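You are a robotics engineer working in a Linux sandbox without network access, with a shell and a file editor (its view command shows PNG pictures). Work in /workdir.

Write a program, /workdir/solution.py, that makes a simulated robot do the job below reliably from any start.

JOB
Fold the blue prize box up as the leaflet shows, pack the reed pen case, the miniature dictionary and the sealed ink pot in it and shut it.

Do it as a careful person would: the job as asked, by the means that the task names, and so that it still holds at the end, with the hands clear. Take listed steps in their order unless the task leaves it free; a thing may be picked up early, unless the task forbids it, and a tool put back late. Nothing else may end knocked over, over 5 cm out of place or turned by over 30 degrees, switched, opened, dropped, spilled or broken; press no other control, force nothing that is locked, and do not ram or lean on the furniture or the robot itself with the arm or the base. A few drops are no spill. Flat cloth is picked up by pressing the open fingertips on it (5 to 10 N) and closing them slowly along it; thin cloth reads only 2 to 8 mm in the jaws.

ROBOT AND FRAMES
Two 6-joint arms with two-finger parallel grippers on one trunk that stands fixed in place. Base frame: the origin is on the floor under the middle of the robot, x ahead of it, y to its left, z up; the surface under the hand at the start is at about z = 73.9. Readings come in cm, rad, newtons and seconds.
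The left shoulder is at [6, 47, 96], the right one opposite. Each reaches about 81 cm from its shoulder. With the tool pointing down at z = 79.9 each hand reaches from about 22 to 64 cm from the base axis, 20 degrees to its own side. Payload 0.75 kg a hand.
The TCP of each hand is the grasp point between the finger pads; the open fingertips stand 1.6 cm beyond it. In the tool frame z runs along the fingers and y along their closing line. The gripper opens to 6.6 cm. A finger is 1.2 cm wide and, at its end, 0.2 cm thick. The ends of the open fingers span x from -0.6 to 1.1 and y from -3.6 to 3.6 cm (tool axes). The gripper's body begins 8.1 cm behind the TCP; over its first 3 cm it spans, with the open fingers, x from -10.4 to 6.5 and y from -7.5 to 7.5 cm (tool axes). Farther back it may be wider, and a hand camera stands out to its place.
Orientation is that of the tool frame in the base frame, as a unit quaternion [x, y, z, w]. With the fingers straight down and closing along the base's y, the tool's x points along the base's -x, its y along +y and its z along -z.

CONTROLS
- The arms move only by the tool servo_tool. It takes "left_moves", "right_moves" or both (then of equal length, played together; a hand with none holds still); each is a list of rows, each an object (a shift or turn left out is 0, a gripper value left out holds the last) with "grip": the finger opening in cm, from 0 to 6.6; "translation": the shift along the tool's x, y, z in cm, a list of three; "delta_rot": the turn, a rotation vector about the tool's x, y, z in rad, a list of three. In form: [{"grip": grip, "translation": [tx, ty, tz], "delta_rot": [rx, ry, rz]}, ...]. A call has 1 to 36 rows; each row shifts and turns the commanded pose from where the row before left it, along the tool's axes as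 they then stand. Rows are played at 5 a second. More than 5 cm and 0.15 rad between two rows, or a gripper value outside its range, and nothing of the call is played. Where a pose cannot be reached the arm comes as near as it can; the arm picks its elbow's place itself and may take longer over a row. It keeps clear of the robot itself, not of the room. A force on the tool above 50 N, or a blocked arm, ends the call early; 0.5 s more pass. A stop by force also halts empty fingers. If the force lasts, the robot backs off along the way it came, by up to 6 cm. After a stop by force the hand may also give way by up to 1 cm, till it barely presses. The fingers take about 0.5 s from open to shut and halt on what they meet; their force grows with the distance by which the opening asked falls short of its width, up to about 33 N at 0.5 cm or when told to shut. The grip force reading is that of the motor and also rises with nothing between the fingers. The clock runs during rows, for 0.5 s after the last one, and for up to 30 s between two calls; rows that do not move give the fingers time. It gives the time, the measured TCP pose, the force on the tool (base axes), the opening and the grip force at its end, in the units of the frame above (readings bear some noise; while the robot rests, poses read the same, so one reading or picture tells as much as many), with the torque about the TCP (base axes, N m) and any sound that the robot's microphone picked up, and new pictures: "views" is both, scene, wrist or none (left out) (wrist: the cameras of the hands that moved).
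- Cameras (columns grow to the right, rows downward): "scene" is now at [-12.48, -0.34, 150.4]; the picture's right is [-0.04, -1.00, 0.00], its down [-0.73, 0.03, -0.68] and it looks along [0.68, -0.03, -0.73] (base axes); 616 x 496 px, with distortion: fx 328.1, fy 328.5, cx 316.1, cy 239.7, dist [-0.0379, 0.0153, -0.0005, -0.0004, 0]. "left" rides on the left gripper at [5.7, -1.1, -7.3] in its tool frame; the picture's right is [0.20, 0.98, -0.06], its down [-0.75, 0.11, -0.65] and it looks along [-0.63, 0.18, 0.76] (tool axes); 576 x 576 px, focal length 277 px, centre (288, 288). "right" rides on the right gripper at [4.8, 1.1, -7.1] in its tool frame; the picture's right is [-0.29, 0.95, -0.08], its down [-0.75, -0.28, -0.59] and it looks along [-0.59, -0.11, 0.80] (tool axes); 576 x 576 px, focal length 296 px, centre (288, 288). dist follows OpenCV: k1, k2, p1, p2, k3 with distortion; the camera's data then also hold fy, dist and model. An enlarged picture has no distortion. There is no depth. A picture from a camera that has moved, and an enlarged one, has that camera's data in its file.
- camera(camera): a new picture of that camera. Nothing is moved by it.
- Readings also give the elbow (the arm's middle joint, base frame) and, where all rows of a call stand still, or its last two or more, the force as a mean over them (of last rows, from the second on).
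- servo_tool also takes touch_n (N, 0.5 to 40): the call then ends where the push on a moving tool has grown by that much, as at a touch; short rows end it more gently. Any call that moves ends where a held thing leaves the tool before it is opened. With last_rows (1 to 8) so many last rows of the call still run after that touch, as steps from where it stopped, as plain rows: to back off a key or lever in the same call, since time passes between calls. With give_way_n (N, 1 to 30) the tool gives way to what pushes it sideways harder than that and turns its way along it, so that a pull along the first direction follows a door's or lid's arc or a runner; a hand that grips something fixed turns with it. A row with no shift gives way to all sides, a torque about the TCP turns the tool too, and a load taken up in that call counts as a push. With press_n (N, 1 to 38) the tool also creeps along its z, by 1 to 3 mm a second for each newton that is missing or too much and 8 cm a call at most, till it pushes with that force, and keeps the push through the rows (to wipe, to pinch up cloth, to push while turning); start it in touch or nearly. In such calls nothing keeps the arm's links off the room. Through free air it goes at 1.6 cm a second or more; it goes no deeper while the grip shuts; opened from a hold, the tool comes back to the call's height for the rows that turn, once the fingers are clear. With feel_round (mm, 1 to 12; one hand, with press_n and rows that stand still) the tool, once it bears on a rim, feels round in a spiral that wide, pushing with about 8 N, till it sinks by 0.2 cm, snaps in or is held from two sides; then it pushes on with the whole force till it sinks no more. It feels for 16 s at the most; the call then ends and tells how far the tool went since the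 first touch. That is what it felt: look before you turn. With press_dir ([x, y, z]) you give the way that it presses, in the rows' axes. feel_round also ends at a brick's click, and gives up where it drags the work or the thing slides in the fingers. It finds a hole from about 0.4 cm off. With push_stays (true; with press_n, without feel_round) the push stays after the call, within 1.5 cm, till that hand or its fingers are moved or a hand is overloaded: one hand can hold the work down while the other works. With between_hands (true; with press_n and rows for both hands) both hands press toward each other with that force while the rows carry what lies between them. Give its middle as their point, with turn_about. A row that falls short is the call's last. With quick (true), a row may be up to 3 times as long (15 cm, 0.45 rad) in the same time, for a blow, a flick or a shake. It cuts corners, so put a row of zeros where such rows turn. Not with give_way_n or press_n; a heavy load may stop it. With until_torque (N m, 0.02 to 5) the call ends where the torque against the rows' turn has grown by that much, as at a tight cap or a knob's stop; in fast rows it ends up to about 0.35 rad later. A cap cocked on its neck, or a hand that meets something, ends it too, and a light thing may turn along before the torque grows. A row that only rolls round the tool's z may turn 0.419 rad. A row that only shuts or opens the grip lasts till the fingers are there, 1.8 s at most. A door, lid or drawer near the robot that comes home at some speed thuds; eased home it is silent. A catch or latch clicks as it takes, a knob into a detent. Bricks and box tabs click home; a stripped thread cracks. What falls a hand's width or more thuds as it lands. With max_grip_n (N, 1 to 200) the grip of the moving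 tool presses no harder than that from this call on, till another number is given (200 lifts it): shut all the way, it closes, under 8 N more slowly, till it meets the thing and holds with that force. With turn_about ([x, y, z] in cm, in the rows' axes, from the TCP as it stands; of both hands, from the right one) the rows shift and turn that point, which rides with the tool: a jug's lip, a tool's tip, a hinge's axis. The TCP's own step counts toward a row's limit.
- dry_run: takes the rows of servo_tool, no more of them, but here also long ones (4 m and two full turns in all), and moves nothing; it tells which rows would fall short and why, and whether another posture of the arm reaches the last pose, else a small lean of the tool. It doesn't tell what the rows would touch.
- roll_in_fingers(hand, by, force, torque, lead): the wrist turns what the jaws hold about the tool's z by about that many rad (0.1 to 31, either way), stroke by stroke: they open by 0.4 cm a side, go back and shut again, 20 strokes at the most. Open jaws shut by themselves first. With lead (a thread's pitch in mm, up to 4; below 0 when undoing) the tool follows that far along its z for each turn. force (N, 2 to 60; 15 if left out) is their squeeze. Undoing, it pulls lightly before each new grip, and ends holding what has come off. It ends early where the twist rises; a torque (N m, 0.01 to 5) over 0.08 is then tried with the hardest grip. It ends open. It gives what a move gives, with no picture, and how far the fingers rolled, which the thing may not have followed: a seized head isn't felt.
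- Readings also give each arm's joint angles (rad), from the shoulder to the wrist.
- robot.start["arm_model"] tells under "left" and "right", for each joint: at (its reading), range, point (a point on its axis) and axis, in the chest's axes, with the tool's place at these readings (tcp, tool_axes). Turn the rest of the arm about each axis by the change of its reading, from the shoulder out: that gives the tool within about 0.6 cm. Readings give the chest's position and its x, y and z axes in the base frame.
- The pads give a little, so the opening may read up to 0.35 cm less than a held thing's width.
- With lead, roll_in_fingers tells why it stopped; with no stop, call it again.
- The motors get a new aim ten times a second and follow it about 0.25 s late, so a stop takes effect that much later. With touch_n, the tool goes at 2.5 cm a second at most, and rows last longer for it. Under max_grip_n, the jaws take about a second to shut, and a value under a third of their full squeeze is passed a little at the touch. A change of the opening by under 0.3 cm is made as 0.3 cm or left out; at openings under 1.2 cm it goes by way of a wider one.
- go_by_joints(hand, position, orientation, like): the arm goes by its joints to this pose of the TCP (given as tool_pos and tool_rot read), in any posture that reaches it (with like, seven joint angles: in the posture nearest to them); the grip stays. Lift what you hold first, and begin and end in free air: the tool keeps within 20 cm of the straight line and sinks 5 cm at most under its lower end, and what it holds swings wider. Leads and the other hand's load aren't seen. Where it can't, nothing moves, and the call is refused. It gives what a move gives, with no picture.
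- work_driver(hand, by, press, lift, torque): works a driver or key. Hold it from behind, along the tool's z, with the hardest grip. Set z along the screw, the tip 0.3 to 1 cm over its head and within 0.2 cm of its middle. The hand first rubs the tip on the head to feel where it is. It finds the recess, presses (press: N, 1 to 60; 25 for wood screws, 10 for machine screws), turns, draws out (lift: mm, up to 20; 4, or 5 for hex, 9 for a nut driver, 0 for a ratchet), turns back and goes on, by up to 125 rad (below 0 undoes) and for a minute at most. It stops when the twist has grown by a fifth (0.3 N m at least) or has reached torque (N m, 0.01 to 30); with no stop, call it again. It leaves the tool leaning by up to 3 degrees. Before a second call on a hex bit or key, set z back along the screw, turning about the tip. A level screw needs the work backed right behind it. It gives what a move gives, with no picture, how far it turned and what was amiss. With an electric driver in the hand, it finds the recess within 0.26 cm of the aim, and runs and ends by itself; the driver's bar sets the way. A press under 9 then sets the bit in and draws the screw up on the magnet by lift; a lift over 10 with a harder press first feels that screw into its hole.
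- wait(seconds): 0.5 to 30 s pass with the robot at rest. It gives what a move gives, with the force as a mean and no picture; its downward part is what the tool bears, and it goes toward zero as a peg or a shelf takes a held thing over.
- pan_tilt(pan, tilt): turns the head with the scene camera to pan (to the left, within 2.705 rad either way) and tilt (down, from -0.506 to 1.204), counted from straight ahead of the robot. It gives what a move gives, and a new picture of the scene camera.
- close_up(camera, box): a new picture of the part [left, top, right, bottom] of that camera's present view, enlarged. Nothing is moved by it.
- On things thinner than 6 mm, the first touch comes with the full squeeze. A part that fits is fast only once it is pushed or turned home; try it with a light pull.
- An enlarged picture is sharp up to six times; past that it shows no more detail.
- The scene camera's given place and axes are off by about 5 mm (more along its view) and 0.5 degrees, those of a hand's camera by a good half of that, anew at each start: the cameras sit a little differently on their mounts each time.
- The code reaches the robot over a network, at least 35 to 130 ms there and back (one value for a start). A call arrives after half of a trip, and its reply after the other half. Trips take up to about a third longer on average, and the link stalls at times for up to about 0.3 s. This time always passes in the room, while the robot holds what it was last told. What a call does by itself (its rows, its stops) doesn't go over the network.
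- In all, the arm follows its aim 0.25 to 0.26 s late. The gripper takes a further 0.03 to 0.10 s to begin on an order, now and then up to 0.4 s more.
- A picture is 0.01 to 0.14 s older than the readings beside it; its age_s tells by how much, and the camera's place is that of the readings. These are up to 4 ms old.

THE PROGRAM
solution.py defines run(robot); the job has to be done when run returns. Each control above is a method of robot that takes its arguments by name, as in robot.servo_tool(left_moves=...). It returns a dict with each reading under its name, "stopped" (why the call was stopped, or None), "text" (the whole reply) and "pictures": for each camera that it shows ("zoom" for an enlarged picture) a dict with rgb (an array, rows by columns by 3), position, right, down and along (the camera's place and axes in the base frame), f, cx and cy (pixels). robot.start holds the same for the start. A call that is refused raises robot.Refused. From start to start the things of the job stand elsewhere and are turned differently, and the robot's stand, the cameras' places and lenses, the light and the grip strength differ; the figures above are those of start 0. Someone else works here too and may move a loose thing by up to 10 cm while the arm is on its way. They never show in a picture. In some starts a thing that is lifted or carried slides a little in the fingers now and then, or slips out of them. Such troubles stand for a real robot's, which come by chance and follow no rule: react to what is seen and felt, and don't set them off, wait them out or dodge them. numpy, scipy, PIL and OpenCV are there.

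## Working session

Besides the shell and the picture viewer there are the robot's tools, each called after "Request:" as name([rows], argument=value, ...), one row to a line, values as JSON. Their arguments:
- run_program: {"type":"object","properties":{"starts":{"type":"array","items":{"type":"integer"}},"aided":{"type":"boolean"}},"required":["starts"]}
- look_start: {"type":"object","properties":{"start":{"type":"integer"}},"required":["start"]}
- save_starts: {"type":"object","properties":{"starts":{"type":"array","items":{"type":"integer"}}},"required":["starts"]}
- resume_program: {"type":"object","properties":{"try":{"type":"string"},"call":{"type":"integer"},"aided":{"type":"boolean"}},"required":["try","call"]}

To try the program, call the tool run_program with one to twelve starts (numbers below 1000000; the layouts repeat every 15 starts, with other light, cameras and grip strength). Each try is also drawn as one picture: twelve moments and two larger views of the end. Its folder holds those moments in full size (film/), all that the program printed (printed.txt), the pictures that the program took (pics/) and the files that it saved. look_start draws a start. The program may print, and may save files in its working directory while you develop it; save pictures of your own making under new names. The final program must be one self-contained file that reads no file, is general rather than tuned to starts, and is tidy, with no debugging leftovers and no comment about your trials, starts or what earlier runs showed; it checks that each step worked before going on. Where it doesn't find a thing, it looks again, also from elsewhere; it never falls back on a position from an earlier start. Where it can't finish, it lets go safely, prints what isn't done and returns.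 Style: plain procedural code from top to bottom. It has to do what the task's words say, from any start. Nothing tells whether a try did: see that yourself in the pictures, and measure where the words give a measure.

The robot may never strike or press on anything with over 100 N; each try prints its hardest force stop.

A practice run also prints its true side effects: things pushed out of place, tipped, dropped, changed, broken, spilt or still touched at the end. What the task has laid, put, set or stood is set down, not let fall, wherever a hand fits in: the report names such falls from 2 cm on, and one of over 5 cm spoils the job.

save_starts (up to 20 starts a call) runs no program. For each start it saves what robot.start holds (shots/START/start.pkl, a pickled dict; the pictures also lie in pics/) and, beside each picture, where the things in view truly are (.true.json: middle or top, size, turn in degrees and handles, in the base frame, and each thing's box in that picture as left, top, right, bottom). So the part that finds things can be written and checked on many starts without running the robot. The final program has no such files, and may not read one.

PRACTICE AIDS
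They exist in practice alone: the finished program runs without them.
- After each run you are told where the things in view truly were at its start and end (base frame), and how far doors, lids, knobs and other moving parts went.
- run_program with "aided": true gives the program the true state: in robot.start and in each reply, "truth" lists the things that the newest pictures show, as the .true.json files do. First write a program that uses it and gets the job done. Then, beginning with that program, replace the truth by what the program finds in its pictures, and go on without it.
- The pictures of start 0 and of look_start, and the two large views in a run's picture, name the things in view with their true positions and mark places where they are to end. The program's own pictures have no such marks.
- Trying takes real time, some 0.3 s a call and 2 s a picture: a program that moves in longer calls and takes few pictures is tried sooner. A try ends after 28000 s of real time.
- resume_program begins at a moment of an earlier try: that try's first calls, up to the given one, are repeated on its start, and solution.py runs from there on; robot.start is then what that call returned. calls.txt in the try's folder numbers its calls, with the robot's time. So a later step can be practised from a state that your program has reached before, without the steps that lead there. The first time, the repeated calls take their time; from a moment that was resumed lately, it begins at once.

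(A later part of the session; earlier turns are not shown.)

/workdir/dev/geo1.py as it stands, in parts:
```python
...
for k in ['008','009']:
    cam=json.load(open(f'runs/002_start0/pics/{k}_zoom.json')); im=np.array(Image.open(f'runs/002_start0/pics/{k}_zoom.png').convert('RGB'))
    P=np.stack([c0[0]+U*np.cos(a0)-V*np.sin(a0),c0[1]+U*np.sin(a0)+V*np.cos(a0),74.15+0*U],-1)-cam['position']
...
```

Request:
run_program(starts=[102,103,105], aided=true)

```text
start 102: the program ran to its end; ended at 1088 s after 534 calls; force stops 0; side effects: none; picture: runs/123_start102/film.png
truly, at the start (base frame, cm): blue prize box middle [43.8, -19.6, 74.0], turned -2.0 degrees; reed pen case middle [56.4, 27.9, 74.9], turned -46.0 degrees; blue prize box inside top [43.8, -19.5, 74.1], turned -2.0 degrees; miniature dictionary middle [46.6, -39.7, 75.0], turned -80.0 degrees; sealed ink pot middle [36.0, -38.6, 75.4], turned -124.0 degrees; blue prize box left lid wing middle [34.7, -1.8, 74.0], turned to 0.0 degrees (shut 90.0, open 0.0); blue prize box left back ear middle [33.4, -10.4, 74.0], turned to 0.0 degrees (shut 90.0, open 0.0); blue prize box lid middle [44.5, -2.5, 74.0], turned to -0.0 degrees (shut 90.0, open 0.0); blue prize box left side middle [33.0, -19.2, 74.0], turned to 0.0 degrees (shut 90.0, open 0.0); blue prize box lid flap middle [44.8, 5.3, 74.0], turned to 0.0 degrees (shut 90.0, open 0.0); blue prize box back wall middle [44.2, -10.8, 74.0], turned to -0.0 degrees (shut 90.0, open 0.0); blue prize box inner wall middle [43.2, -33.4, 74.0], turned to 0.0 degrees (shut 90.0, open 0.0); blue prize box wall top middle [43.3, -30.9, 74.0], turned to -0.0 degrees (shut 90.0, open 0.0); blue prize box right lid wing middle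 [54.3, -2.7, 74.0], turned to 0.0 degrees (shut 90.0, open 0.0); blue prize box front wall middle [43.4, -28.4, 74.0], turned to -0.0 degrees (shut 90.0, open 0.0); blue prize box left front ear middle [32.6, -28.2, 74.0], turned to -0.0 degrees (shut 90.0, open 0.0)
truly, at the end (base frame, cm): blue prize box middle [39.1, -5.0, 74.0], turned 2.0 degrees; reed pen case middle [39.0, -0.7, 75.2], turned 0.0 degrees; blue prize box inside top [39.1, -4.8, 74.1], turned 2.0 degrees; blue prize box wall top middle [39.3, -11.4, 78.3], turned to 83.6 degrees (shut 90.0, open 0.0); blue prize box front wall middle [39.3, -11.7, 76.1], turned to 89.4 degrees (shut 90.0, open 0.0); blue prize box inner wall middle [39.3, -11.0, 76.2], turned to 95.6 degrees (shut 90.0, open 0.0); blue prize box lid flap middle [39.3, -10.5, 76.0], turned to 84.1 degrees (shut 90.0, open 0.0); wooden spindle middle [20.7, -81.9, 82.3], turned -92.0 degrees
truly, parts that move: blue prize box left lid wing turns from 90 (shut) to 0 (open) degrees: 0 at the start, 0 to 158 on the way, 87.7 at the end; blue prize box left back ear turns from 90 (shut) to 0 (open) degrees: 0 at the start, -27.9 to 146.6 on the way, 91.3 at the end; blue prize box lid turns from 90 (shut) to 0 (open) degrees: -0 at the start, -0.1 to 95.2 on the way, 95.2 at the end; blue prize box left side turns from 90 (shut) to 0 (open) degrees: 0 at the start, 0 to 146.2 on the way, 89.5 at the end; blue prize box lid flap turns from 90 (shut) to 0 (open) degrees: 0 at the start, -8.1 to 102.1 on the way, 84.1 at the end; blue prize box back wall turns from 90 (shut) to 0 (open) degrees: -0 at the start, -0.4 to 90.6 on the way, 88.6 at the end; blue prize box inner wall turns from 90 (shut) to 0 (open) degrees: 0 at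 the start, 0 to 123.8 on the way, 95.6 at the end; blue prize box wall top turns from 90 (shut) to 0 (open) degrees: -0 at the start, -0 to 88.2 on the way, 83.6 at the end
failed start_fold far 140
The box is folded, packed and shut.

start 103: the program ran to its end; ended at 1115 s after 535 calls; force stops 0; side effects: none; picture: runs/123_start103/film.png
truly, at the start (base frame, cm): blue prize box middle [37.5, -15.6, 75.0], turned -1.0 degrees; reed pen case middle [50.6, 20.1, 76.0], turned -26.0 degrees; blue prize box inside top [37.5, -15.4, 75.2], turned -1.0 degrees; miniature dictionary middle [44.6, -38.6, 76.2], turned -111.0 degrees; sealed ink pot middle [32.5, -35.3, 76.7], turned -62.0 degrees; blue prize box left lid wing middle [28.0, 2.0, 75.0], turned to 0.0 degrees (shut 90.0, open 0.0); blue prize box left back ear middle [26.9, -6.6, 75.0], turned to 0.0 degrees (shut 90.0, open 0.0); blue prize box lid middle [37.8, 1.6, 75.0], turned to -0.0 degrees (shut 90.0, open 0.0); blue prize box back wall middle [37.7, -6.7, 75.0], turned to -0.0 degrees (shut 90.0, open 0.0); blue prize box lid flap middle [37.9, 9.4, 75.0], turned to 0.0 degrees (shut 90.0, open 0.0); blue prize box left side middle [26.7, -15.4, 75.0], turned to 0.0 degrees (shut 90.0, open 0.0); blue prize box right lid wing middle [47.6, 1.7, 75.0], turned to 0.0 degrees (shut 90.0, open 0.0); blue prize box inner wall middle [37.3, -29.3, 75.0], turned to 0.0 degrees (shut 90.0, open 0.0); blue prize box right back ear middle [48.5, -7.0, 75.0], turned to 0.0 degrees (shut 90.0, open 0.0); blue prize box wall top middle [37.3, -26.9, 75.0], turned to -0.0 degrees (shut 90.0, open 0.0); blue prize box front wall middle [37.4, -24.4, 75.0], turned to -0.0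 degrees (shut 90.0, open 0.0)
truly, at the end (base frame, cm): blue prize box middle [39.6, -5.9, 75.0], turned 1.0 degrees; reed pen case middle [39.4, -1.6, 76.3], turned 0.0 degrees; blue prize box inside top [39.6, -5.8, 75.2], turned 1.0 degrees; blue prize box wall top middle [39.7, -12.3, 79.4], turned to 84.4 degrees (shut 90.0, open 0.0); blue prize box front wall middle [39.7, -12.6, 77.2], turned to 89.3 degrees (shut 90.0, open 0.0); blue prize box inner wall middle [39.7, -11.9, 77.3], turned to 94.6 degrees (shut 90.0, open 0.0); blue prize box lid flap middle [39.7, -11.5, 77.0], turned to 84.0 degrees (shut 90.0, open 0.0); blue prize box left side middle [30.9, -6.1, 77.2], turned to 89.7 degrees (shut 90.0, open 0.0); blue prize box left lid wing middle [31.4, -5.6, 77.4], turned to 90.4 degrees (shut 90.0, open 0.0); blue prize box lid middle [39.6, -5.2, 79.0], turned to 95.5 degrees (shut 90.0, open 0.0)
truly, parts that move: blue prize box left lid wing turns from 90 (shut) to 0 (open) degrees: 0 at the start, 0 to 153 on the way, 90.4 at the end; blue prize box left back ear turns from 90 (shut) to 0 (open) degrees: 0 at the start, -28.7 to 148 on the way, 90.2 at the end; blue prize box lid turns from 90 (shut) to 0 (open) degrees: -0 at the start, -2.1 to 95.5 on the way, 95.5 at the end; blue prize box back wall turns from 90 (shut) to 0 (open) degrees: -0 at the start, -0.4 to 90.6 on the way, 87.7 at the end; blue prize box lid flap turns from 90 (shut) to 0 (open) degrees: 0 at the start, -7.8 to 100.6 on the way, 84 at the end; blue prize box left side turns from 90 (shut) to 0 (open) degrees: 0 at the start, 0 to 146.7 on the way, 89.7 at the end; blue prize box right lid wing turns from 90 (shut) to 0 (open) degrees: 0 at the start,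 0 to 153 on the way, 90.4 at the end; blue prize box inner wall turns from 90 (shut) to 0 (open) degrees: 0 at the start, 0 to 122.5 on the way, 94.6 at the end
failed start_fold near 132
The box is folded, packed and shut.

start 105: the program ran to its end; ended at 1181 s after 607 calls; force stops 1, the hardest at 50 N; side effects: none; picture: runs/123_start105/film.png
truly, at the start (base frame, cm): blue prize box middle [42.5, -12.3, 74.0], turned 2.0 degrees; reed pen case middle [42.8, 24.4, 75.0], turned -2.0 degrees; blue prize box inside top [42.5, -12.2, 74.2], turned 2.0 degrees; miniature dictionary middle [56.5, -37.8, 75.1], turned -62.0 degrees; sealed ink pot middle [36.2, -35.0, 75.5], turned -133.0 degrees; blue prize box inner wall middle [43.0, -26.1, 74.0], turned to 0.0 degrees (shut 90.0, open 0.0); blue prize box wall top middle [42.9, -23.6, 74.0], turned to -0.0 degrees (shut 90.0, open 0.0); blue prize box left front ear middle [32.0, -21.7, 74.0], turned to -0.0 degrees (shut 90.0, open 0.0); blue prize box front wall middle [42.8, -21.2, 74.0], turned to -0.0 degrees (shut 90.0, open 0.0); blue prize box left back ear middle [31.4, -3.9, 74.0], turned to 0.0 degrees (shut 90.0, open 0.0); blue prize box left lid wing middle [32.1, 4.7, 74.0], turned to 0.0 degrees (shut 90.0, open 0.0); blue prize box left side middle [31.7, -12.7, 74.0], turned to 0.0 degrees (shut 90.0, open 0.0); blue prize box right front ear middle [53.6, -21.0, 74.0], turned to -0.0 degrees (shut 90.0, open 0.0); blue prize box back wall middle [42.2, -3.5, 74.0], turned to -0.0 degrees (shut 90.0, open 0.0); blue prize box lid middle [41.9, 4.8, 74.0], turned to -0.0 degrees (shut 90.0, open 0.0); blue prize box lid flap middle [41.7, 12.6, 74.0],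 turned to 0.0 degrees (shut 90.0, open 0.0)
truly, at the end (base frame, cm): blue prize box middle [38.3, -5.9, 74.0], turned 0.0 degrees; reed pen case middle [38.8, -1.4, 75.3], turned -2.0 degrees; blue prize box inside top [38.3, -5.7, 74.2], turned 0.0 degrees; blue prize box wall top middle [38.3, -12.2, 78.3], turned to 84.4 degrees (shut 90.0, open 0.0); blue prize box left front ear middle [32.3, -12.2, 76.2], turned to 89.5 degrees (shut 90.0, open 0.0); blue prize box front wall middle [38.3, -12.5, 76.2], turned to 89.3 degrees (shut 90.0, open 0.0); blue prize box inner wall middle [38.3, -11.8, 76.3], turned to 94.6 degrees (shut 90.0, open 0.0); blue prize box lid flap middle [38.3, -11.4, 75.9], turned to 83.8 degrees (shut 90.0, open 0.0); blue prize box left side middle [29.6, -5.8, 76.2], turned to 89.7 degrees (shut 90.0, open 0.0)
truly, parts that move: blue prize box inner wall turns from 90 (shut) to 0 (open) degrees: 0 at the start, 0 to 125.2 on the way, 94.6 at the end; blue prize box wall top turns from 90 (shut) to 0 (open) degrees: -0 at the start, -0 to 91 on the way, 84.4 at the end; blue prize box left front ear turns from 90 (shut) to 0 (open) degrees: -0 at the start, -29.8 to 145.8 on the way, 89.5 at the end; blue prize box front wall turns from 90 (shut) to 0 (open) degrees: -0 at the start, -0.1 to 90.8 on the way, 89.3 at the end; blue prize box left back ear turns from 90 (shut) to 0 (open) degrees: 0 at the start, -29.7 to 147 on the way, 90.6 at the end; blue prize box left lid wing turns from 90 (shut) to 0 (open) degrees: 0 at the start, 0 to 159.3 on the way, 92.9 at the end; blue prize box left side turns from 90 (shut) to 0 (open) degrees: 0 at the start, 0 to 147 on the way, 89.7 at the end; blue prize box right front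 ear turns from 90 (shut) to 0 (open) degrees: -0 at the start, -23.2 to 146.7 on the way, 89.5 at the end
failed roll_front  285
roll front: stopped in row 2 (left hand): the force on the tool passed its limit at 50 N (the readings are from after the stop); the commanded pose is now the measured one
pack miniature dictionary: the grip has missed
The box is folded, packed and shut.
```

```bash
cd /workdir && python3 - <<'E'
import re
s=open('/workdir/dev/calib.py').read()
for name in ['look']:
    m=re.search(r'^def %s\(.*?(?=^def |\Z)'%name,s,re.S|re.M); print(m.group(0))
E
cat dev/ctl.py
```

```text
def look(**ranges):
    """Finds the box anew, and the angles of the creases named, each within its range. Tells how far the box has moved."""
    before, loose, guess = S['box'], [2, 2, 0.01, 0.001, 0.001, 0.1], (S['box'], S['angles'])
    lids = [dict(back=back, lid=lid) for back, lid in ((0, 0), (45, 0), (54, 25), (54, 52), (87, 70), (87, 94))
            if 'back' in ranges and ranges['back'][0] <= back <= ranges['back'][1] and ranges['lid'][0] <= lid <= ranges['lid'][1]]
    for margin, turn in ((14, 9), (55, 45), (14, 9), (110, 90), (14, 9)):
        pic = scene_picture(np.concatenate([corners(guess[0], {**guess[1], **lid}) for lid in [{}] + lids]), margin)
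        hidden = hiding(pic)
        _, B, angles = max(((*search_pose(pic, guess[0], angles, hidden, range(-turn, turn + 1, 3)), angles)
                            for angles in [{**guess[1], **lid} for lid in [{}] + lids]), key=lambda found: found[0])
        T, best = fit_box(pic, inv(pic['pose']) @ B, angles, loose, hidden=hidden, reaches=(12, 7, 4, 2))['T'], [(0, angles)]
        for names in [('back', 'lid')] + [[name] for name in ranges]:
            if set(names) <= set(ranges):
                found = [(score + gain, angles) for score, start in best
                         for gain, angles in search_angles(pic, T, start, hidden, {name: ranges[name] for name in names})]
                best = sorted(found, key=lambda item: -item[0])[:3]
        creeping = ['back'] if angles['back'] > 20 and 'back' not in ranges else []
        fit = fit_box(pic, T, best[0][1], loose, list(ranges) + creeping, hidden, reaches=(8, 5, 3, 2, 2))
        if fit['share'] > 0.45:
            last, guess = guess[0], (level(pic['pose'] @ fit['T'], before[2, 3]), angles)
            if turn == 9 and apart(last, guess[0]) < 4.5:
                S.update(box=guess[0], angles=fit['angles'])
                return apart(before, S['box'])
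    raise RuntimeError('the box is not to be made out')



from see import *
# ---------------------------------------------------------------- moving

S = {}
ARM = {}
RESTS = ((29, 42, 100, 0), (38, 36, 108, -20), (26, 24, 104, -40))


def begin(robot):
    S.update(robot=robot, reply=robot.start, scene=np.eye(4), card={}, angles=dict.fromkeys(HINGES, 0), things={}, moved={}, locked={},
             clicks=0, extra=dict.fromkeys(HINGES, 0), tries=dict.fromkeys(HINGES, 0), tuck=106, missed=None, gripped=False)
    S['box'] = pose(None, 74 * Z)
    for h in SIDE:
        T = read_tool(robot.start, h)
        ARM[h] = dict(errors=np.zeros(10), command=T, goal=T @ TIP, q=joints(robot.start, h), way=np.zeros(6, int),
                      trim=np.zeros(6), grip=robot.start[h + '_width'], views=[], run=np.zeros(6), push=np.zeros(3), load=None, post=None,
                      lag=np.radians([[0] * 6, [0.17, 0.5, 0.6, 0.17, 0.1, 0.2], [-0.17, -1.3, -0.2, -0.17, -0.3, -0.2]]),
                      mount=inv(T) @ cam_pose(robot.start['pictures'][h]))


def tip_of(h):
    return true_tool(S['reply'], h, ARM[h]['errors']) @ TIP


def width_of(h):
    return S['reply'][h + '_width']


def lag_scale(h, q):
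    return np.array([1, np.clip(chain(h, q)[3][1] / 6.5, 0.3, 1.4), 1, 1, 1, 1])


def reachable(h, tip, margin=0.):
    """The same pose, drawn toward the shoulder as far as the arm needs."""
    inward = unit((shoulder(h) - apply(tip, [-0.3, 0, -21.75])) * [1, 1, 0])
    return pose(None, inward * max(0, margin - spare(h, tip))) @ tip


def key(tip, grip=None, push=(0, 0, 0)):
    """A waypoint: the fingertips' pose, the opening, and the force they are to exert there."""
    return tip, grip, np.array(push, float)


def as_key(point):
    return point if isinstance(point, tuple) else key(point)


def command_for(h, goal, grip, push):
    """The command for a true pose of the fingertips; it leads each joint by what its friction holds back."""
    arm = ARM[h]
    q = ik(h, reachable(h, goal) @ inv(TIP), arm['q'] + arm['errors'][:6])
    _, axes, points, _ = chain(h, q)
    q += np.cross(axes, goal[:3, 3] - points) @ push / 100 / STIFFNESS - joint_errors(h, q, arm['errors'])
    way = np.where(abs(q - arm['q']) > 3e-4, np.sign(q - arm['q']), arm['way']).astype(int)
    arm['trim'] *= (way == arm['way']) * np.exp(-abs(q - arm['q']) / 0.1)
    arm['run'] = np.where(way == arm['way'], arm['run'], 0) + abs(q - arm['q'])
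    arm.update(q=q, way=way, goal=goal, grip=grip, push=push, post=None)
    lead = arm['lag'][way, range(6)] * lag_scale(h, q) + arm['trim']
    lifting = way[1:3] == (-1, 1)  # a hard press takes the arm's weight off shoulder and elbow
    lead[1:3] *= 1 - lifting * np.clip(-push[2] / 20 - 0.2, 0, [1, 0.5])
    return fk(h, np.clip(q + lead, LOW + 0.005, HIGH - 0.005)), grip


def between(A, B, t):
    return pose(A[:3, :3] @ rotm(t * rotv(A[:3, :3].T @ B[:3, :3])), A[:3, 3] + t * (B[:3, 3] - A[:3, 3]))


def shares(spans, step, turn):
    count = max(max(1, np.ceil(np.linalg.norm(d[:3]) / step), np.ceil(np.linalg.norm(d[3:]) / turn)) for d in spans)
    return np.arange(1, count + 1) / count


def row_to(h, T, grip):
    step = inv(ARM[h]['command']) @ T
    ARM[h]['command'] = T
    return {'translation': step[:3, 3].tolist(), 'delta_rot': rotv(step[:3, :3]).tolist(), 'grip': float(np.clip(grip, 0, 6.6))}


def send(commands, **options):
    """Plays commands; card that gives way between the jaws reads as a lost hold, which is no reason to stop."""
    moments = list(zip(*commands.values()))
    while moments:
        rows, played = {h: [] for h in commands}, []
        for i, moment in enumerate(moments):
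            parts = shares([gap(T, ARM[h]['command']) for h, (T, _) in zip(rows, moment)], 4.9, 0.147)
            if len(played) + len(parts) > 36:
                break
            played += [i + (t == 1) for t in parts]
            for h, (T, grip) in zip(rows, moment):
                start = ARM[h]['command']
                rows[h] += [row_to(h, between(start, T, t), grip) for t in parts]
        S['reply'] = reply = S['robot'].servo_tool(**{h + '_moves': r for h, r in rows.items()}, **options)
        S['clicks'] += reply['text'].count('click')
        done = played[-1]
        if reply['stopped'] or 'out of reach' in reply['text']:
            harmless = 'held thing' in reply['text'] and all(ARM[h]['load'] is None for h in rows)
            for h in SIDE:
                ARM[h]['command'] = read_tool(reply, h)
                if h not in rows or not harmless:
                    ARM[h].update(goal=tip_of(h), q=joints(reply, h), way=np.zeros(6, int), trim=np.zeros(6), push=np.zeros(3), post=None)
            if not harmless:
                raise RuntimeError(reply['stopped'] or 'a pose is out of reach')
            row = re.search(r'row (\d+)', reply['text'])
            done = max(1, played[min(int(row[1]), len(played)) - 1] - 1) if row else done
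        moments = moments[done:]


def move(paths, step=2.5, turn=0.11, within=None, **options):
    """Moves fingertips through poses or waypoints, both hands in time with each other."""
    rows = {h: [] for h in paths}
    for i in range(max(map(len, paths.values()))):
        legs = {h: as_key(path[min(i, len(path) - 1)]) for h, path in paths.items()}
        parts = shares([gap(leg[0], ARM[h]['goal']) for h, leg in legs.items()], step, turn)
        for h, (goal, grip, push) in legs.items():
            start, before, grip = ARM[h]['goal'], ARM[h]['push'], ARM[h]['grip'] if grip is None else grip
            rows[h] += [command_for(h, between(start, goal, t), grip, before + t * (push - before)) for t in parts]
    send(rows, **options)
    if within:
        settle(list(paths), within)


def settle(hands, within):
    """In free air: learns the joints' lag and works the rest of the error off."""
    for attempt in range(4):
        rows = {}
        for h in hands:
            arm = ARM[h]
            error = arm['q'] - joints(S['reply'], h)
            if attempt == 0:
                learn = 0.35 * np.clip(error, -0.01, 0.01) * (arm['run'] > 0.03)
                arm['lag'][arm['way'], range(6)] += learn / lag_scale(h, arm['q'])
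                arm['trim'] -= learn
            if np.linalg.norm(gap(arm['goal'], tip_of(h))[:3]) > within:
                off = abs(error) * [50, 50, 35, 15, 20, 4] > 0.4 * within
                way = np.where(off, np.sign(error), arm['way']).astype(int)
                arm['trim'] = np.clip(np.where(way == arm['way'], arm['trim'] + 0.9 * error * off, 0), -0.015, 0.015)
                arm['way'] = way
                rows[h] = [command_for(h, arm['goal'], arm['grip'], arm['push'])]
        if not rows:
            break
        send(rows)


def insist(h, limit, along=np.eye(3), within=0.15):
    """Against a load: pushes harder along these axes, up to a limit, till the fingertips are where they should be."""
    arm, along = ARM[h], np.atleast_2d(along)
    for _ in range(3):
        error = along @ gap(arm['goal'], tip_of(h))[:3]
        if np.linalg.norm(error) < within or np.linalg.norm(arm['push']) > limit - 0.1:
            break
        _, axes, points, _ = chain(h, arm['q'])
        J = np.cross(axes, arm['goal'][:3, 3] - points) @ along.T
        push = arm['push'] + np.linalg.solve(J.T / STIFFNESS @ J / 100, error) @ along
        move({h: [key(arm['goal'], push=push * min(1, limit / np.linalg.norm(push)))]})


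def wait(seconds):
    S['reply'] = S['robot'].wait(seconds=seconds)
    S['clicks'] += S['reply']['text'].count('click')


def raised(tip, height):
    return pose(tip[:3, :3], [*tip[:2, 3], max(tip[2, 3], S['box'][2, 3] + height)])


def leaned(h, tip, axis=None, margin=1.8):
    """The pose turned about the fingertips, as little as brings the wrist within easy reach."""
    inward = np.cross(Z, unit((shoulder(h) - tip[:3, 3]) * [1, 1, 0]))
    axis = inward if axis is None else axis * (axis @ inward)
    for a in np.radians(np.arange(0, 32, 0.5)):
        turned = pose(rotm(a * axis) @ tip[:3, :3], tip[:3, 3])
        if spare(h, turned) >= margin:
            break
    return turned


def clear_height():
    return max(8, corners(np.eye(4), S['angles'])[:, 2].max() + 3)


def travel(goals, height=None, within=0.25):
    """Takes any push off, then goes up, across and down to waypoints."""
    paths, height = {}, height or clear_height()
    for h, (goal, grip, _) in goals.items():
        here, push = ARM[h]['goal'], ARM[h]['push']
        ease = [key(here, push=k * push) for k in (0.6, 0.3, 0, 0)] + [pose(None, Z) @ here] if push.any() else []
        a, b = (ik(h, reachable(h, raised(tip, height)) @ inv(TIP)) for tip in (here, goal))
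        way = [raised(fk(h, a + t * (b - a)) @ TIP, height) for t in np.linspace(0, 1, 5)]
        paths[h] = ease + way[:1] + [key(tip, grip) for tip in way[1:] + [goal]]
    move(paths, step=3, turn=0.14, within=within)


def rest(hands=SIDE, place=RESTS[0]):
    x, y, z, heading = place
    goals = {h: key(pose(aim(heading * SIDE[h], 0), [x, y * SIDE[h], z]), 6.6) for h in hands if ARM[h]['post'] != place}
    if goals:
        travel(goals, within=9)
    for h in hands:
        ARM[h]['post'] = place
```

```bash
cd /workdir && ls runs/122_start103/pics/*zoom.png | sed 's/.*pics\///; s/_zoom.png//' | tr '\n' ' '; echo; grep -n wait runs/122_start103/calls.txt | awk '{print $1,$2}' | tr '\n' ';'; cat dev/sheet.py; cat dev/dbg.py
```

```text
003 004 006 039 040 041 042 043 044 045 046 064 065 066 067 084 087 090 094 097 129 131 135 149 151 154 171 173 179 183 185 192 206 207 210 213 215 226 236 237 248 249 258 260 262 264 266 267 279 280 289 291 295 309 310 312 314 316 326 350 352 356 361 365 367 373 386 389 400 403 408 410 416 419 430 434 442 444 450 453 461 466 468 469 484 491 492 494 495 507 516 517 518 519 533 534 535 540 541 542 544 550 555 573 574 575 580 581 582 584 590 595 609 610 611 616 617 618 620 626 631 644 645 646 651 652 653 655 661 666 685 686 687 692 693 694 696 702 707 721 722 723 728 729 730 732 738 743 762 763 764 769 770 771 773 779 784 798 799 800 
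189:189 333.2;198:198 356.3;208:208 386.2;217:217 414.1;236:236 457.0;245:245 485.0;280:280 556.9;301:301 610.3;323:323 653.5;335:335 694.3;348:348 731.6;363:363 770.3;377:377 813.5;395:395 854.0;406:406 894.6;481:481 1026.2;520:520 1092.1;555:555 1154.1;589:589 1214.4;629:629 1280.7;664:664 1342.8;704:704 1409.2;739:739 1471.8;import sys,glob
from PIL import Image, ImageDraw
# usage: sheet.py out cols scale files...
out,cols,sc=sys.argv[1],int(sys.argv[2]),float(sys.argv[3]); fs=sys.argv[4:]
ims=[Image.open(f).convert('RGB') for f in fs]
w=int(max(i.width for i in ims)*sc); h=int(max(i.height for i in ims)*sc)
W=Image.new('RGB',(w*cols,h*((len(ims)+cols-1)//cols)))
for k,i in enumerate(ims):
    i=i.resize((int(i.width*sc),int(i.height*sc)),Image.LANCZOS).point(lambda v:int(255*(v/255)**0.7))
    ImageDraw.Draw(i).text((3,3),fs[k].split('/')[-1],fill=(255,255,0))
    W.paste(i,((k%cols)*w,(k//cols)*h))
W.save(out)
from steps import *
def draw(pic,T,ang={},fit=None,sc=1):
    im=cv2.resize(pic['rgb'],None,fx=sc,fy=sc,interpolation=cv2.INTER_CUBIC); F=frames(ang)
    if fit is None or 'k' not in fit:
      for n,q in PANELS.items():
        Q=apply(T@F[n],np.c_[q[3],np.zeros(len(q[3]))])
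        if (Q[:,2]>1).all(): cv2.polylines(im,[((project(pic,Q)+.5)*sc*16-8).astype('i4')],True,(255,255,0),1,cv2.LINE_AA,4)
    else:
      for k,g in zip(fit['k'],fit['good']):
        p=project(pic,apply(T@F[NAMES[RIM_PANEL[k]]],RIM_POINT[k]))
        cv2.circle(im,tuple(((p+.5)*sc).astype(int)),1,(0,255,0) if g else (255,0,0),-1)
    return im
import pickle,base64,time
from PIL import Image
np.set_printoptions(precision=2,suppress=True,linewidth=200)
TN={'':'floor','inner wall':'inner','wall top':'top','front wall':'front','back wall':'back','lid':'lid','lid flap':'flap','left side':'near','right side':'far','left front ear':'near_fe','right front ear':'far_fe','left back ear':'near_be','right back ear':'far_be','left lid wing':'near_wing','right lid wing':'far_wing'}
D=dict(done=0,skip=0,depth=0,stop=999,held=False,t0=time.time())
def log(*a):
    print(*a,file=open('log.txt','a'))
class Spy:
    def __init__(s,r): s.r=r; s.n=0; s.truth={}; s.fresh={}; s.start=r.start; s.Refused=r.Refused; s.note(r.start)
    def note(s,o):
        if o.get('truth') and o.get('pictures'):
            s.fresh={TN.get(t['name'].replace('blue prize box','').strip(),t['name']):t for t in o['truth']}
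            for n in SIZES:
                if n in s.fresh and n in s.truth and np.abs(np.subtract(s.fresh[n]['centre'],s.truth[n]['centre'])).max()>.25 and D['done']<29:
                    t=s.fresh[n]; log('   THING',n.split()[-1],s.truth[n]['centre'],'->',t['centre'],t['yaw'],t.get('tilt'))
            s.truth.update(s.fresh)
    def __getattr__(s,n):
        f=getattr(s.r,n)
        def g(**k):
            s.n+=1; o=f(**k); s.note(o)
            if n not in('close_up','camera','dry_run','pan_tilt'):
                for l in o['text'].split('\n'):
                    if l.strip() and not l.startswith(('time_s','left_','right_','chest','head pan')) and 'joints allow' not in l and 'stops so far' not in l: log('   [%d %.0fs]'%(s.n,o['time_s']),l[:110])
            return o
        return g
def ckpt(tag):
    pickle.dump(({k:v for k,v in S.items() if k not in('robot','check')},ARM,S['robot'].n,D['done'],S['robot'].truth),open('ck_%s_%d.pkl'%(tag,S['robot'].n),'wb'))
_begin=begin
def begin(robot):
    if 'BLOB' not in globals(): return _begin(Spy(robot))
    s,a,n,D['skip'],t=min((pickle.loads(base64.b64decode(b)) for b in BLOB),key=lambda c:sum(abs(joints(c[0]['reply'],h)-joints(robot.start,h)).sum() for h in SIDE)); S.update(gripped=False,tuck=106,missed=None,clicks=0,tries=dict.fromkeys(HINGES,0),locked={k:90 for k,v in s['angles'].items() if v==90 and s['angles']['front']==90}); S.update(s); S['extra']={**dict.fromkeys(HINGES,0),**s['extra']}; ARM.update(a); S['robot']=Spy(robot); S['robot'].n=n; S['robot'].truth=t
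_persist=persist
def persist(step,*args):
    top=D['depth']==0
    if top:
        D['done']+=1
        if D['done']<=D['skip']: return
        if D['done']>min(D['stop'],D['skip']+D.get('steps',99)): raise SystemExit
    tag=step.__name__+' '+' '.join(a.split()[-1] for a in args if isinstance(a,str))
    def f(*a):
        n=S['robot'].n
        if top: log('== %d %s #%d t%.0f real %.0f'%(D['done'],tag,n,S['reply']['time_s'],time.time()-D['t0']))
        try: ok=step(*a)
        except RuntimeError as e: log('   ERROR',tag,e); [rep(h) for h in SIDE if ARM[h]['post'] is None and ARM[h]['goal'][2,3]<95]; fail(); raise
        if not ok: log('   FAILED',tag); print('failed',tag,S['robot'].n); fail()
        return ok
    f.__name__=step.__name__; D['depth']+=1
    try: _persist(f,*args)
    finally: D['depth']-=1
    if top: ckpt('%02d'%D['done'])
def fail():
    D['fails']=D.get('fails',0)+1
    if D['fails']>=D.get('maxfail',99): peek('failed'); raise SystemExit
def rep(h,tag=''):
    B=inv(S['box']); log('  ',tag,h,'goal',(B@ARM[h]['goal'])[:3,3],'at',(B@tip_of(h))[:3,3],'push',ARM[h]['push'].round(1),'F',S['reply'][h+'_wrist_force'],'w',width_of(h),S['reply'][h+'_grasp_force'])
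_insist=insist
def insist(h,*a,**k): _insist(h,*a,**k); rep(h,'insist')
def edge_pts(p,step=1.0):
    p=np.array(p,float); out=[]
    for a,b in [(i,(i+1)%4) for i in range(4)]+[(4+i,4+(i+1)%4) for i in range(4)]+[(i,i+4) for i in range(4)]:
        out+=list(np.linspace(p[a],p[b],int(np.linalg.norm(p[a]-p[b])/step)+2))
    return np.array(out)
BLK=[ring(*b[:4],b[4])+ring(*b[:4],b[5]) for b in HAND_BLOCKS]
BODYP=np.concatenate([edge_pts(b) for b in BLK]); BODYS=[hull(b) for b in BLK]
FING=[ring(-0.2,.8,0,s*.26,1.78)+ring(-2.8,2.4,s*.6,s*3.3,-5.5) for s in (-1,1)]; FINGP=[edge_pts(f) for f in FING]; FINGS=[hull(f) for f in FING]
def hand_geo(T,w):
    return apply(T,np.concatenate([BODYP,FINGP[0]-[0,w/2,0],FINGP[1]+[0,w/2,0]])), placed(np.array(BODYS+[placed(FINGS[0],pose(None,(0,-w/2,0))),placed(FINGS[1],pose(None,(0,w/2,0)))]),T)
def sdist(P,solids): return (solids[...,:3]@P.T+solids[...,3:]).max(1).min()
_command_for,_send=command_for,send; PEND={h:[] for h in SIDE}
def command_for(h,goal,grip,push):
    PEND[h].append((goal,grip)); return _command_for(h,goal,grip,push)
def send(commands,**o):
    check(commands); _send(commands,**o)
    if D.get('trace') and D['trace'](D['done']):
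        for h in commands: rep(h,'#%d'%S['robot'].n)
def check(commands):
    n=max(map(len,commands.values())); m={}
    def low(k,v): m[k]=min(m.get(k,99),v)
    for i in list(range(n))[::-2]:
        G={}
        for h in SIDE:
            tip,w=PEND[h][i] if h in commands else (ARM[h]['goal'],ARM[h]['grip'])
            G[h]=hand_geo(reachable(h,tip)@inv(TIP),w)
            if h in commands:
                T=commands[h][i][0]; q=ik(h,T); P=hand_geo(T,w)[0]
                low(h+' slab',np.maximum(P[:,0]-17.8,P[:,2]-83.5).min()-1); low(h+' q5',np.degrees(q[4])-10); low(h+' lim',np.degrees(np.minimum(q-LOW,HIGH-q)[[0,3,4,5]].min())-4)
                if 'box' in S:
                    low(h+' low',G[h][0][:len(BODYP),2].min()-S['box'][2,3]-1.5); low(h+' far',63.5-G[h][0][:,0].max())
                    low(h+' reach',spare(h,tip)+3*(tip[2,3]>S['box'][2,3]+6))
        low('hands',min(sdist(G['left'][0],G['right'][1]),sdist(G['right'][0],G['left'][1]))-1)
    for h in SIDE: PEND[h].clear()
    bad={k:round(float(v),1) for k,v in m.items() if v<-.05}
    old=S.get('bad',{}); S['bad']=bad
    if any(v<old.get(k,.3)-.3 for k,v in bad.items()): log('   CHECK',S['robot'].n+1,bad)
def true_box():
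    r=S['robot']; f=r.truth['floor']; ys=[f['yaw']]
    for k,off in(('back',0),('front',180),('near',90),('far',-90)):
        if k in r.fresh: a=r.fresh[k]['axis']; ys.append((np.degrees(np.arctan2(a[1],a[0]))-off+180)%360-180)
    return pose(rz(np.radians(np.mean(ys))),f['centre'])
def record(pic,tag):
    r=S['robot']
    pickle.dump(dict(pic={k:v for k,v in pic.items() if k not in('soft','blue','linear','rgb')},png=cv2.imencode('.png',pic['rgb'])[1],S={k:({a:b for a,b in v.items() if a!='pictures'} if k=='reply' else v) for k,v in S.items() if k not in('robot','check')},ARM={h:{k:v for k,v in ARM[h].items() if k!='views'} for h in SIDE},fresh=r.fresh,truth=r.truth),open('s_%03d_%s.pkl'%(r.n,tag),'wb'))
def changes():
    r=S['robot']; A={k:t['now'] for k,t in r.truth.items() if 'now' in t}; D['stale']=set(A)-set(r.fresh)
    old=D.setdefault('shown',{}); ch={k:v for k,v in A.items() if abs(v-old.get(k,0))>1.5}; old.update(ch)
    return A,' '.join('%s=%.0f'%kv for kv in sorted(ch.items()))
def peek(tag):
    scene_picture(corners(S['box'],S['angles']),14); r=S['robot']
    if r.truth: f=r.truth['floor']; log('  ',tag,'#%d'%r.n,changes()[1],f['centre'][:2],f['yaw'],f['tilt'] or '')
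_wait=wait
def wait(s):
    _wait(s)
    if D['held'] and s>1: peek('held')
    if s==1: log('   let_go widths',width_of('left'),width_of('right'))
_fit_box=fit_box
def fit_box(pic,*a,**k): D['fit']=f=_fit_box(pic,*a,**k); D['pic']=pic; return f
_look=look
def look(**ranges):
    r=S['robot']; n=r.n; d=_look(**ranges); o='   look #%d%s d%.1f s%.2f (%.1f %.1f %.1f)'%(r.n,'!'*(r.n-n-1),d,D['fit']['share'],*S['box'][:2,3],yaw_of(S['box']))
    if D.get('rec'): record(D['pic'],'look')
    if not r.truth: log(o,' '.join('%s=%.0f'%(k,S['angles'][k]) for k in ranges)); return d
    if D['done']<=8 and d<.3: S['toff']=inv(S['scene'])@S['box']@inv(true_box())
    e=gap(S['box'],S['scene']@S.get('toff',np.eye(4))@true_box()); A,ch=changes()
    bad=' '.join('%s %.0f/%.0f%s'%(k,v,A.get(k,0),'?'*(k in D['stale'])) for k,v in S['angles'].items() if abs(v-A.get(k,0))>(99 if k in('top','inner') and S['angles']['front']>80 else 2.5 if k in ranges else 9 if k in('top','inner') else 6) and (k not in D['stale'] or k in ranges))
    log(o,ch,'OFF %.1f %.1f %.1f'%(e[0],e[1],np.degrees(e[5])) if np.hypot(*e[:2])>.25 or abs(e[5])>.03 else '','EST '+bad if bad else '')
    return d
_sightings=sightings
def sightings(pic,name,own=None):
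    f=_sightings(pic,name,own); r=S['robot']; o=''
    if D.get('rec'): record(pic,name.split()[-1])
    if f and name in r.truth and 'toff' in S:
        t=r.truth[name]; T=S['scene']@S['toff']; per=90 if name==POT else 180
        o='err %s %.0f'%((f[0]['pose'][:2,3]-apply(T,t['centre'])[:2]).round(1),(yaw_of(f[0]['pose'])-t['yaw']-yaw_of(T)-90*(name==BOOK)+per/2)%per-per/2)
    log('   see #%d'%r.n,own or 'scene',name.split()[-1],[int(t['cost']) for t in f],*([f[0]['pose'][:2,3].round(1),apply(inv(S['box']),f[0]['pose'][:3,3]).round(1),f[0]['size'].round(1)] if f else []),o)
    return f
_work=work
def work(paths,step=2.5,**o):
    c=D.get('chunk',{}).get(D['done'])
    if not c: return _work(paths,step,**o)
    n=max(map(len,paths.values()))
    for i in range(0,n,c):
        _work({h:p[i:i+c] or p[-1:] for h,p in paths.items()},step,**o)
        for h in paths:
            rep(h)
            if D.get('wrist'): tipshot(h,D['wrist'])
        peek('row %d/%d'%(min(i+c,n),n))
def tipshot(h,s,r=55):
    p=S['robot'].start['pictures'].get(h) or dict(f=290,cx=288,cy=288)
    uv=project(dict(f=p['f'],cx=288,cy=288),apply(inv(ARM[h]['mount']),[.3,s*width_of(h)/2,1.5]))
    pic=S['robot'].close_up(camera=h,box=[int(v) for v in np.clip(np.r_[uv-r,uv+r],0,576)])['pictures']['zoom']
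    Image.fromarray(pic['rgb']).save('w_%03d.png'%S['robot'].n)
```

```bash
cd /workdir/runs/122_start103/pics && python3 /workdir/dev/sheet.py /tmp/a.png 5 0.42 $(for n in 316 326 350 352 356 361 365 367 373 386 389 400 403 408 410 416 419 430 434 442 444 450 453 461 466 468 469 484 491 492; do echo ${n}_zoom.png; done); python3 -c "
from PIL import Image; print(Image.open('/tmp/a.png').size)"
```

```text
(1290, 1260)
```

View /tmp/a.png

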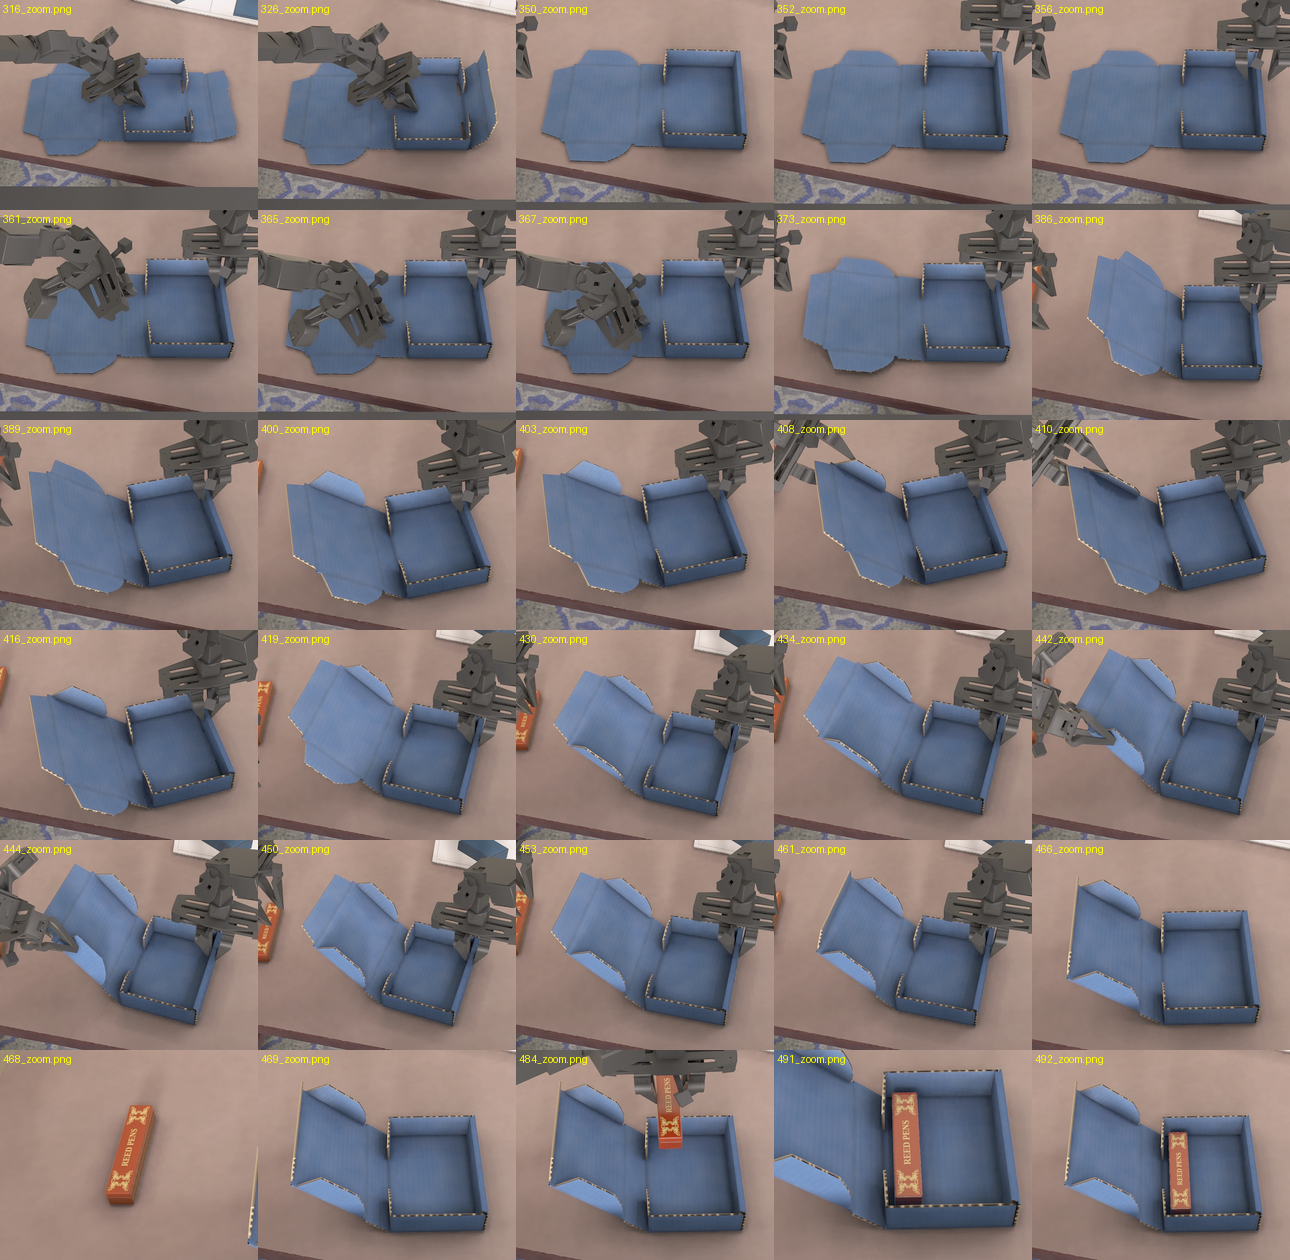

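```bash
cd /workdir/runs/122_start103/pics && python3 /workdir/dev/sheet.py /tmp/a.png 5 0.42 $(for n in 507 516 517 518 519 533 534 535 540 541 542 544 550 555 573 574 575 580 581 582; do echo ${n}_zoom.png; done); sed -n '462,490p' ../calls.txt | tr '\n' ';'
```

```text
462 1000.0 s close_up;463 1000.3 s close_up;464 1000.6 s close_up;465 1000.9 s close_up;466 1004.4 s servo_tool;467 1004.5 s camera;468 1006.0 s servo_tool;469 1006.8 s servo_tool;470 1008.9 s servo_tool;471 1011.7 s servo_tool;472 1013.5 s servo_tool;473 1019.9 s servo_tool;474 1020.8 s servo_tool;475 1021.6 s servo_tool;476 1022.4 s servo_tool;477 1023.3 s servo_tool;478 1023.4 s close_up;479 1023.8 s close_up;480 1024.3 s close_up;481 1026.2 s wait;482 1032.0 s servo_tool;483 1034.7 s servo_tool;484 1037.9 s servo_tool;485 1038.1 s close_up;486 1038.8 s close_up;487 1039.1 s close_up;488 1043.6 s servo_tool;489 1043.8 s close_up;490 1045.9 s servo_tool;
```

View /tmp/a.png

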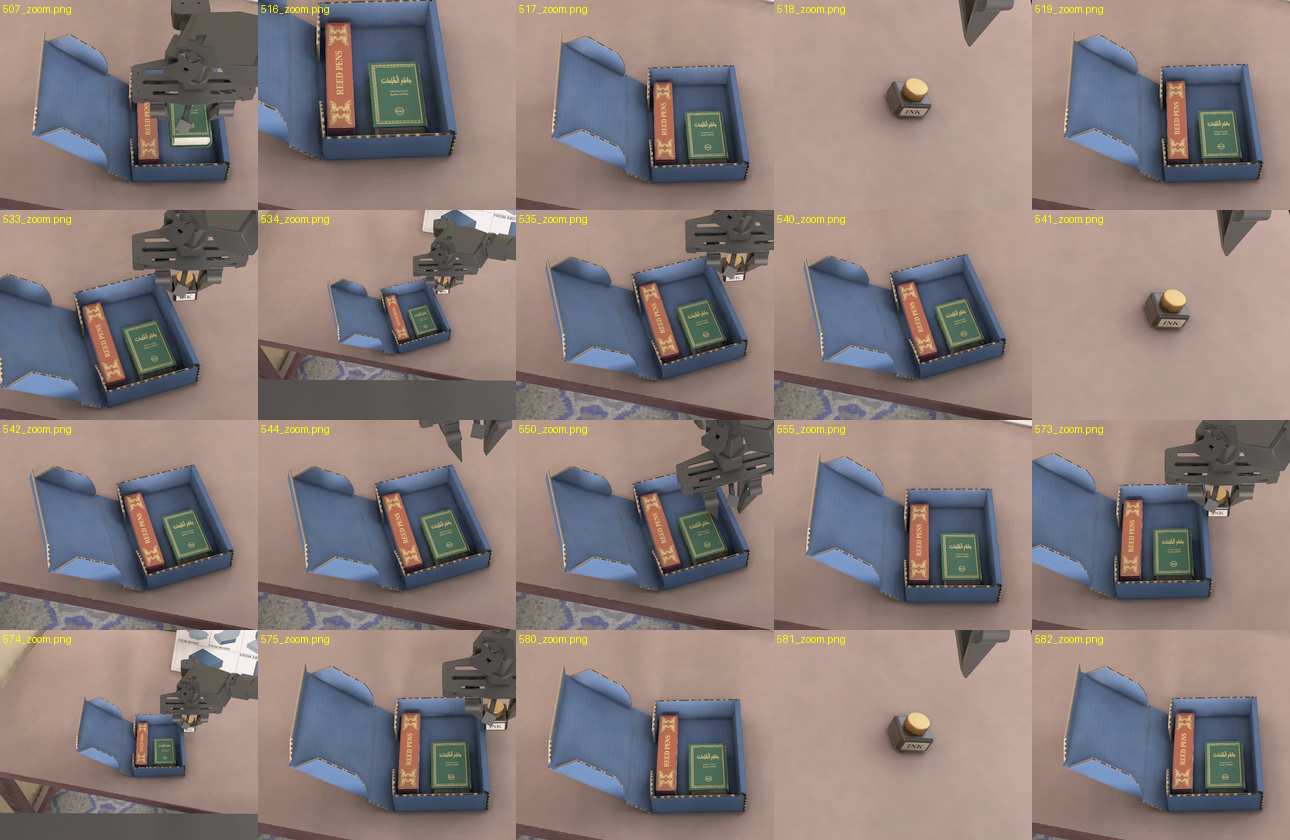

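```bash
cd /workdir/runs/122_start105/pics && L=$(ls *zoom.png | tail -48 | head -25); python3 /workdir/dev/sheet.py /tmp/a.png 5 0.42 $L; grep -n wait ../calls.txt | awk '{print $1,$2}' | tr '\n' ';'; cd /workdir; echo; python3 dev/sm.py 123_start105 17 19; sed -n '/== 17/,/== 19/p' runs/123_start105/log.txt | cut -c1-220
```

```text
161:161 254.4;172:172 278.3;182:182 307.4;194:194 337.8;212:212 377.8;223:223 408.0;244:244 442.8;263:263 484.6;279:279 524.4;310:310 594.5;341:341 661.8;373:373 740.1;407:407 820.1;437:437 890.9;473:473 977.3;503:503 1047.7;508:508 1059.9;
##### 123_start105
17 raise_front #228 | far_be=87 | inner=27 EST top 24/1 inner 0/27 | EST top 24/1 inner 0/27 | EST top 24/1 inner 0/27 | EST top 24/1 inner 0/27 | EST top 24/1 inner 0/27 | (far_fe=89 front=88 inner=56 near_fe=89 top=11) | far_fe=87 front=50 inner=30 near_fe=86 top=2 EST front 46/50 top 25/2 inner 11/30
18 roll_front #262 | (far=88 far_fe=91 front=91 inner=107 near=88 near_fe=91 top=69) | far_fe=87 front=52 inner=72 near_fe=86 top=39 EST top 44/39 inner 68/72 | FAILED roll_front
18 roll_front #285 | far=85 | [305 577s] heard: click, click | [305 577s] stopped in row 2 (left hand): 50 N  | left goal [-6.38 -4.08 2.16] at [-6.38 -4.08 2.16] push [0. 0. 0.] F [-0.1, 6.7, 0.7] w 0.0 16.1 | right goal [ 4.89 -6.38 1.45] at [ 4.89 -6.38 1.45] push [0. 0. 0.] F [-0.2, 0.0, 0.2] w 1.43 0.1 | let_go widths 0.0 1.43 | d0.8 far_fe=90 front=89 inner=90 near_fe=90 top=89 EST far 90/85? near_fe 82/90
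18 roll_front #310 | EST near_fe 82/90 | far=90 EST near_fe 82/90 | EST near_fe 82/90 | EST near_fe 82/90 | () | EST near_fe 82/90
19 raise_back #345 | inner=92 | CHECK 361 {'left low': -0.3} | (back=34) | CHECK 367 {'left low': -0.3} | back=12 top=87 | (far_be=90 lid=8) | back=45 far_be=87 lid=1
== 17 raise_front  #228 t411 real 344
   look #230 d0.0 s0.87 (39.9 -9.0 0.8)   
   look #234 d0.0 s0.86 (39.9 -9.0 0.8) far_be=87  
   look #247 d0.0 s0.77 (39.9 -9.0 0.8) inner=27  EST top 24/1 inner 0/27
   look #248 d0.0 s0.78 (39.9 -9.0 0.8)   EST top 24/1 inner 0/27
   look #250 d0.0 s0.76 (39.9 -9.0 0.8)   EST top 24/1 inner 0/27
   look #252 d0.0 s0.74 (39.9 -9.0 0.8)   EST top 24/1 inner 0/27
   look #254 d0.0 s0.75 (39.9 -9.0 0.8)   EST top 24/1 inner 0/27
   held #259 far_fe=89 front=88 inner=56 near_fe=89 top=11 [38.9, -9.5] 0.0 
   look #262 d0.1 s0.79 (39.8 -8.9 1.0) far_fe=87 front=50 inner=30 near_fe=86 top=2  EST front 46/50 top 25/2 inner 11/30
== 18 roll_front  #262 t480 real 401
   held #281 far=88 far_fe=91 front=91 inner=107 near=88 near_fe=91 top=69 [38.9, -9.5] -1.0 
   look #285 d0.3 s0.74 (40.1 -9.1 0.5) far_fe=87 front=52 inner=72 near_fe=86 top=39  EST top 44/39 inner 68/72
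   FAILED roll_front 
== 18 roll_front  #285 t539 real 459
   look #286 d0.0 s0.75 (40.1 -9.1 0.5)   
   look #288 d0.0 s0.72 (40.1 -9.1 0.5) far=85  
   look #290 d0.0 s0.71 (40.1 -9.1 0.5)   
   look #292 d0.0 s0.70 (40.1 -9.1 0.5)   
   [305 577s] heard: click, click
   [305 577s] stopped in row 2 (left hand): the force on the tool passed its limit at 50 N (the readings are from after the 
   ERROR roll_front  stopped in row 2 (left hand): the force on the tool passed its limit at 50 N (the readings are from after the stop); the commanded pose is now the measured one
    left goal [-6.38 -4.08  2.16] at [-6.38 -4.08  2.16] push [0. 0. 0.] F [-0.1, 6.7, 0.7] w 0.0 16.1
    right goal [ 4.89 -6.38  1.45] at [ 4.89 -6.38  1.45] push [0. 0. 0.] F [-0.2, 0.0, 0.2] w 1.43 0.1
   let_go widths 0.0 1.43
   look #310 d0.8 s0.92 (39.3 -8.8 -0.8) far_fe=90 front=89 inner=90 near_fe=90 top=89  EST far 90/85? near_fe 82/90
== 18 roll_front  #310 t590 real 505
   look #311 d0.0 s0.91 (39.3 -8.8 -0.8)   EST near_fe 82/90
   look #313 d0.0 s0.93 (39.3 -8.8 -0.8) far=90  EST near_fe 82/90
   look #319 d0.0 s0.92 (39.3 -8.8 -0.8)   EST near_fe 82/90
   look #321 d0.0 s0.92 (39.3 -8.8 -0.8)   EST near_fe 82/90
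   held #341  [38.3, -9.2] -2.0 
   look #345 d0.2 s0.93 (39.3 -8.6 -1.2)   EST near_fe 82/90
== 19 raise_back  #345 t662 real 566
```

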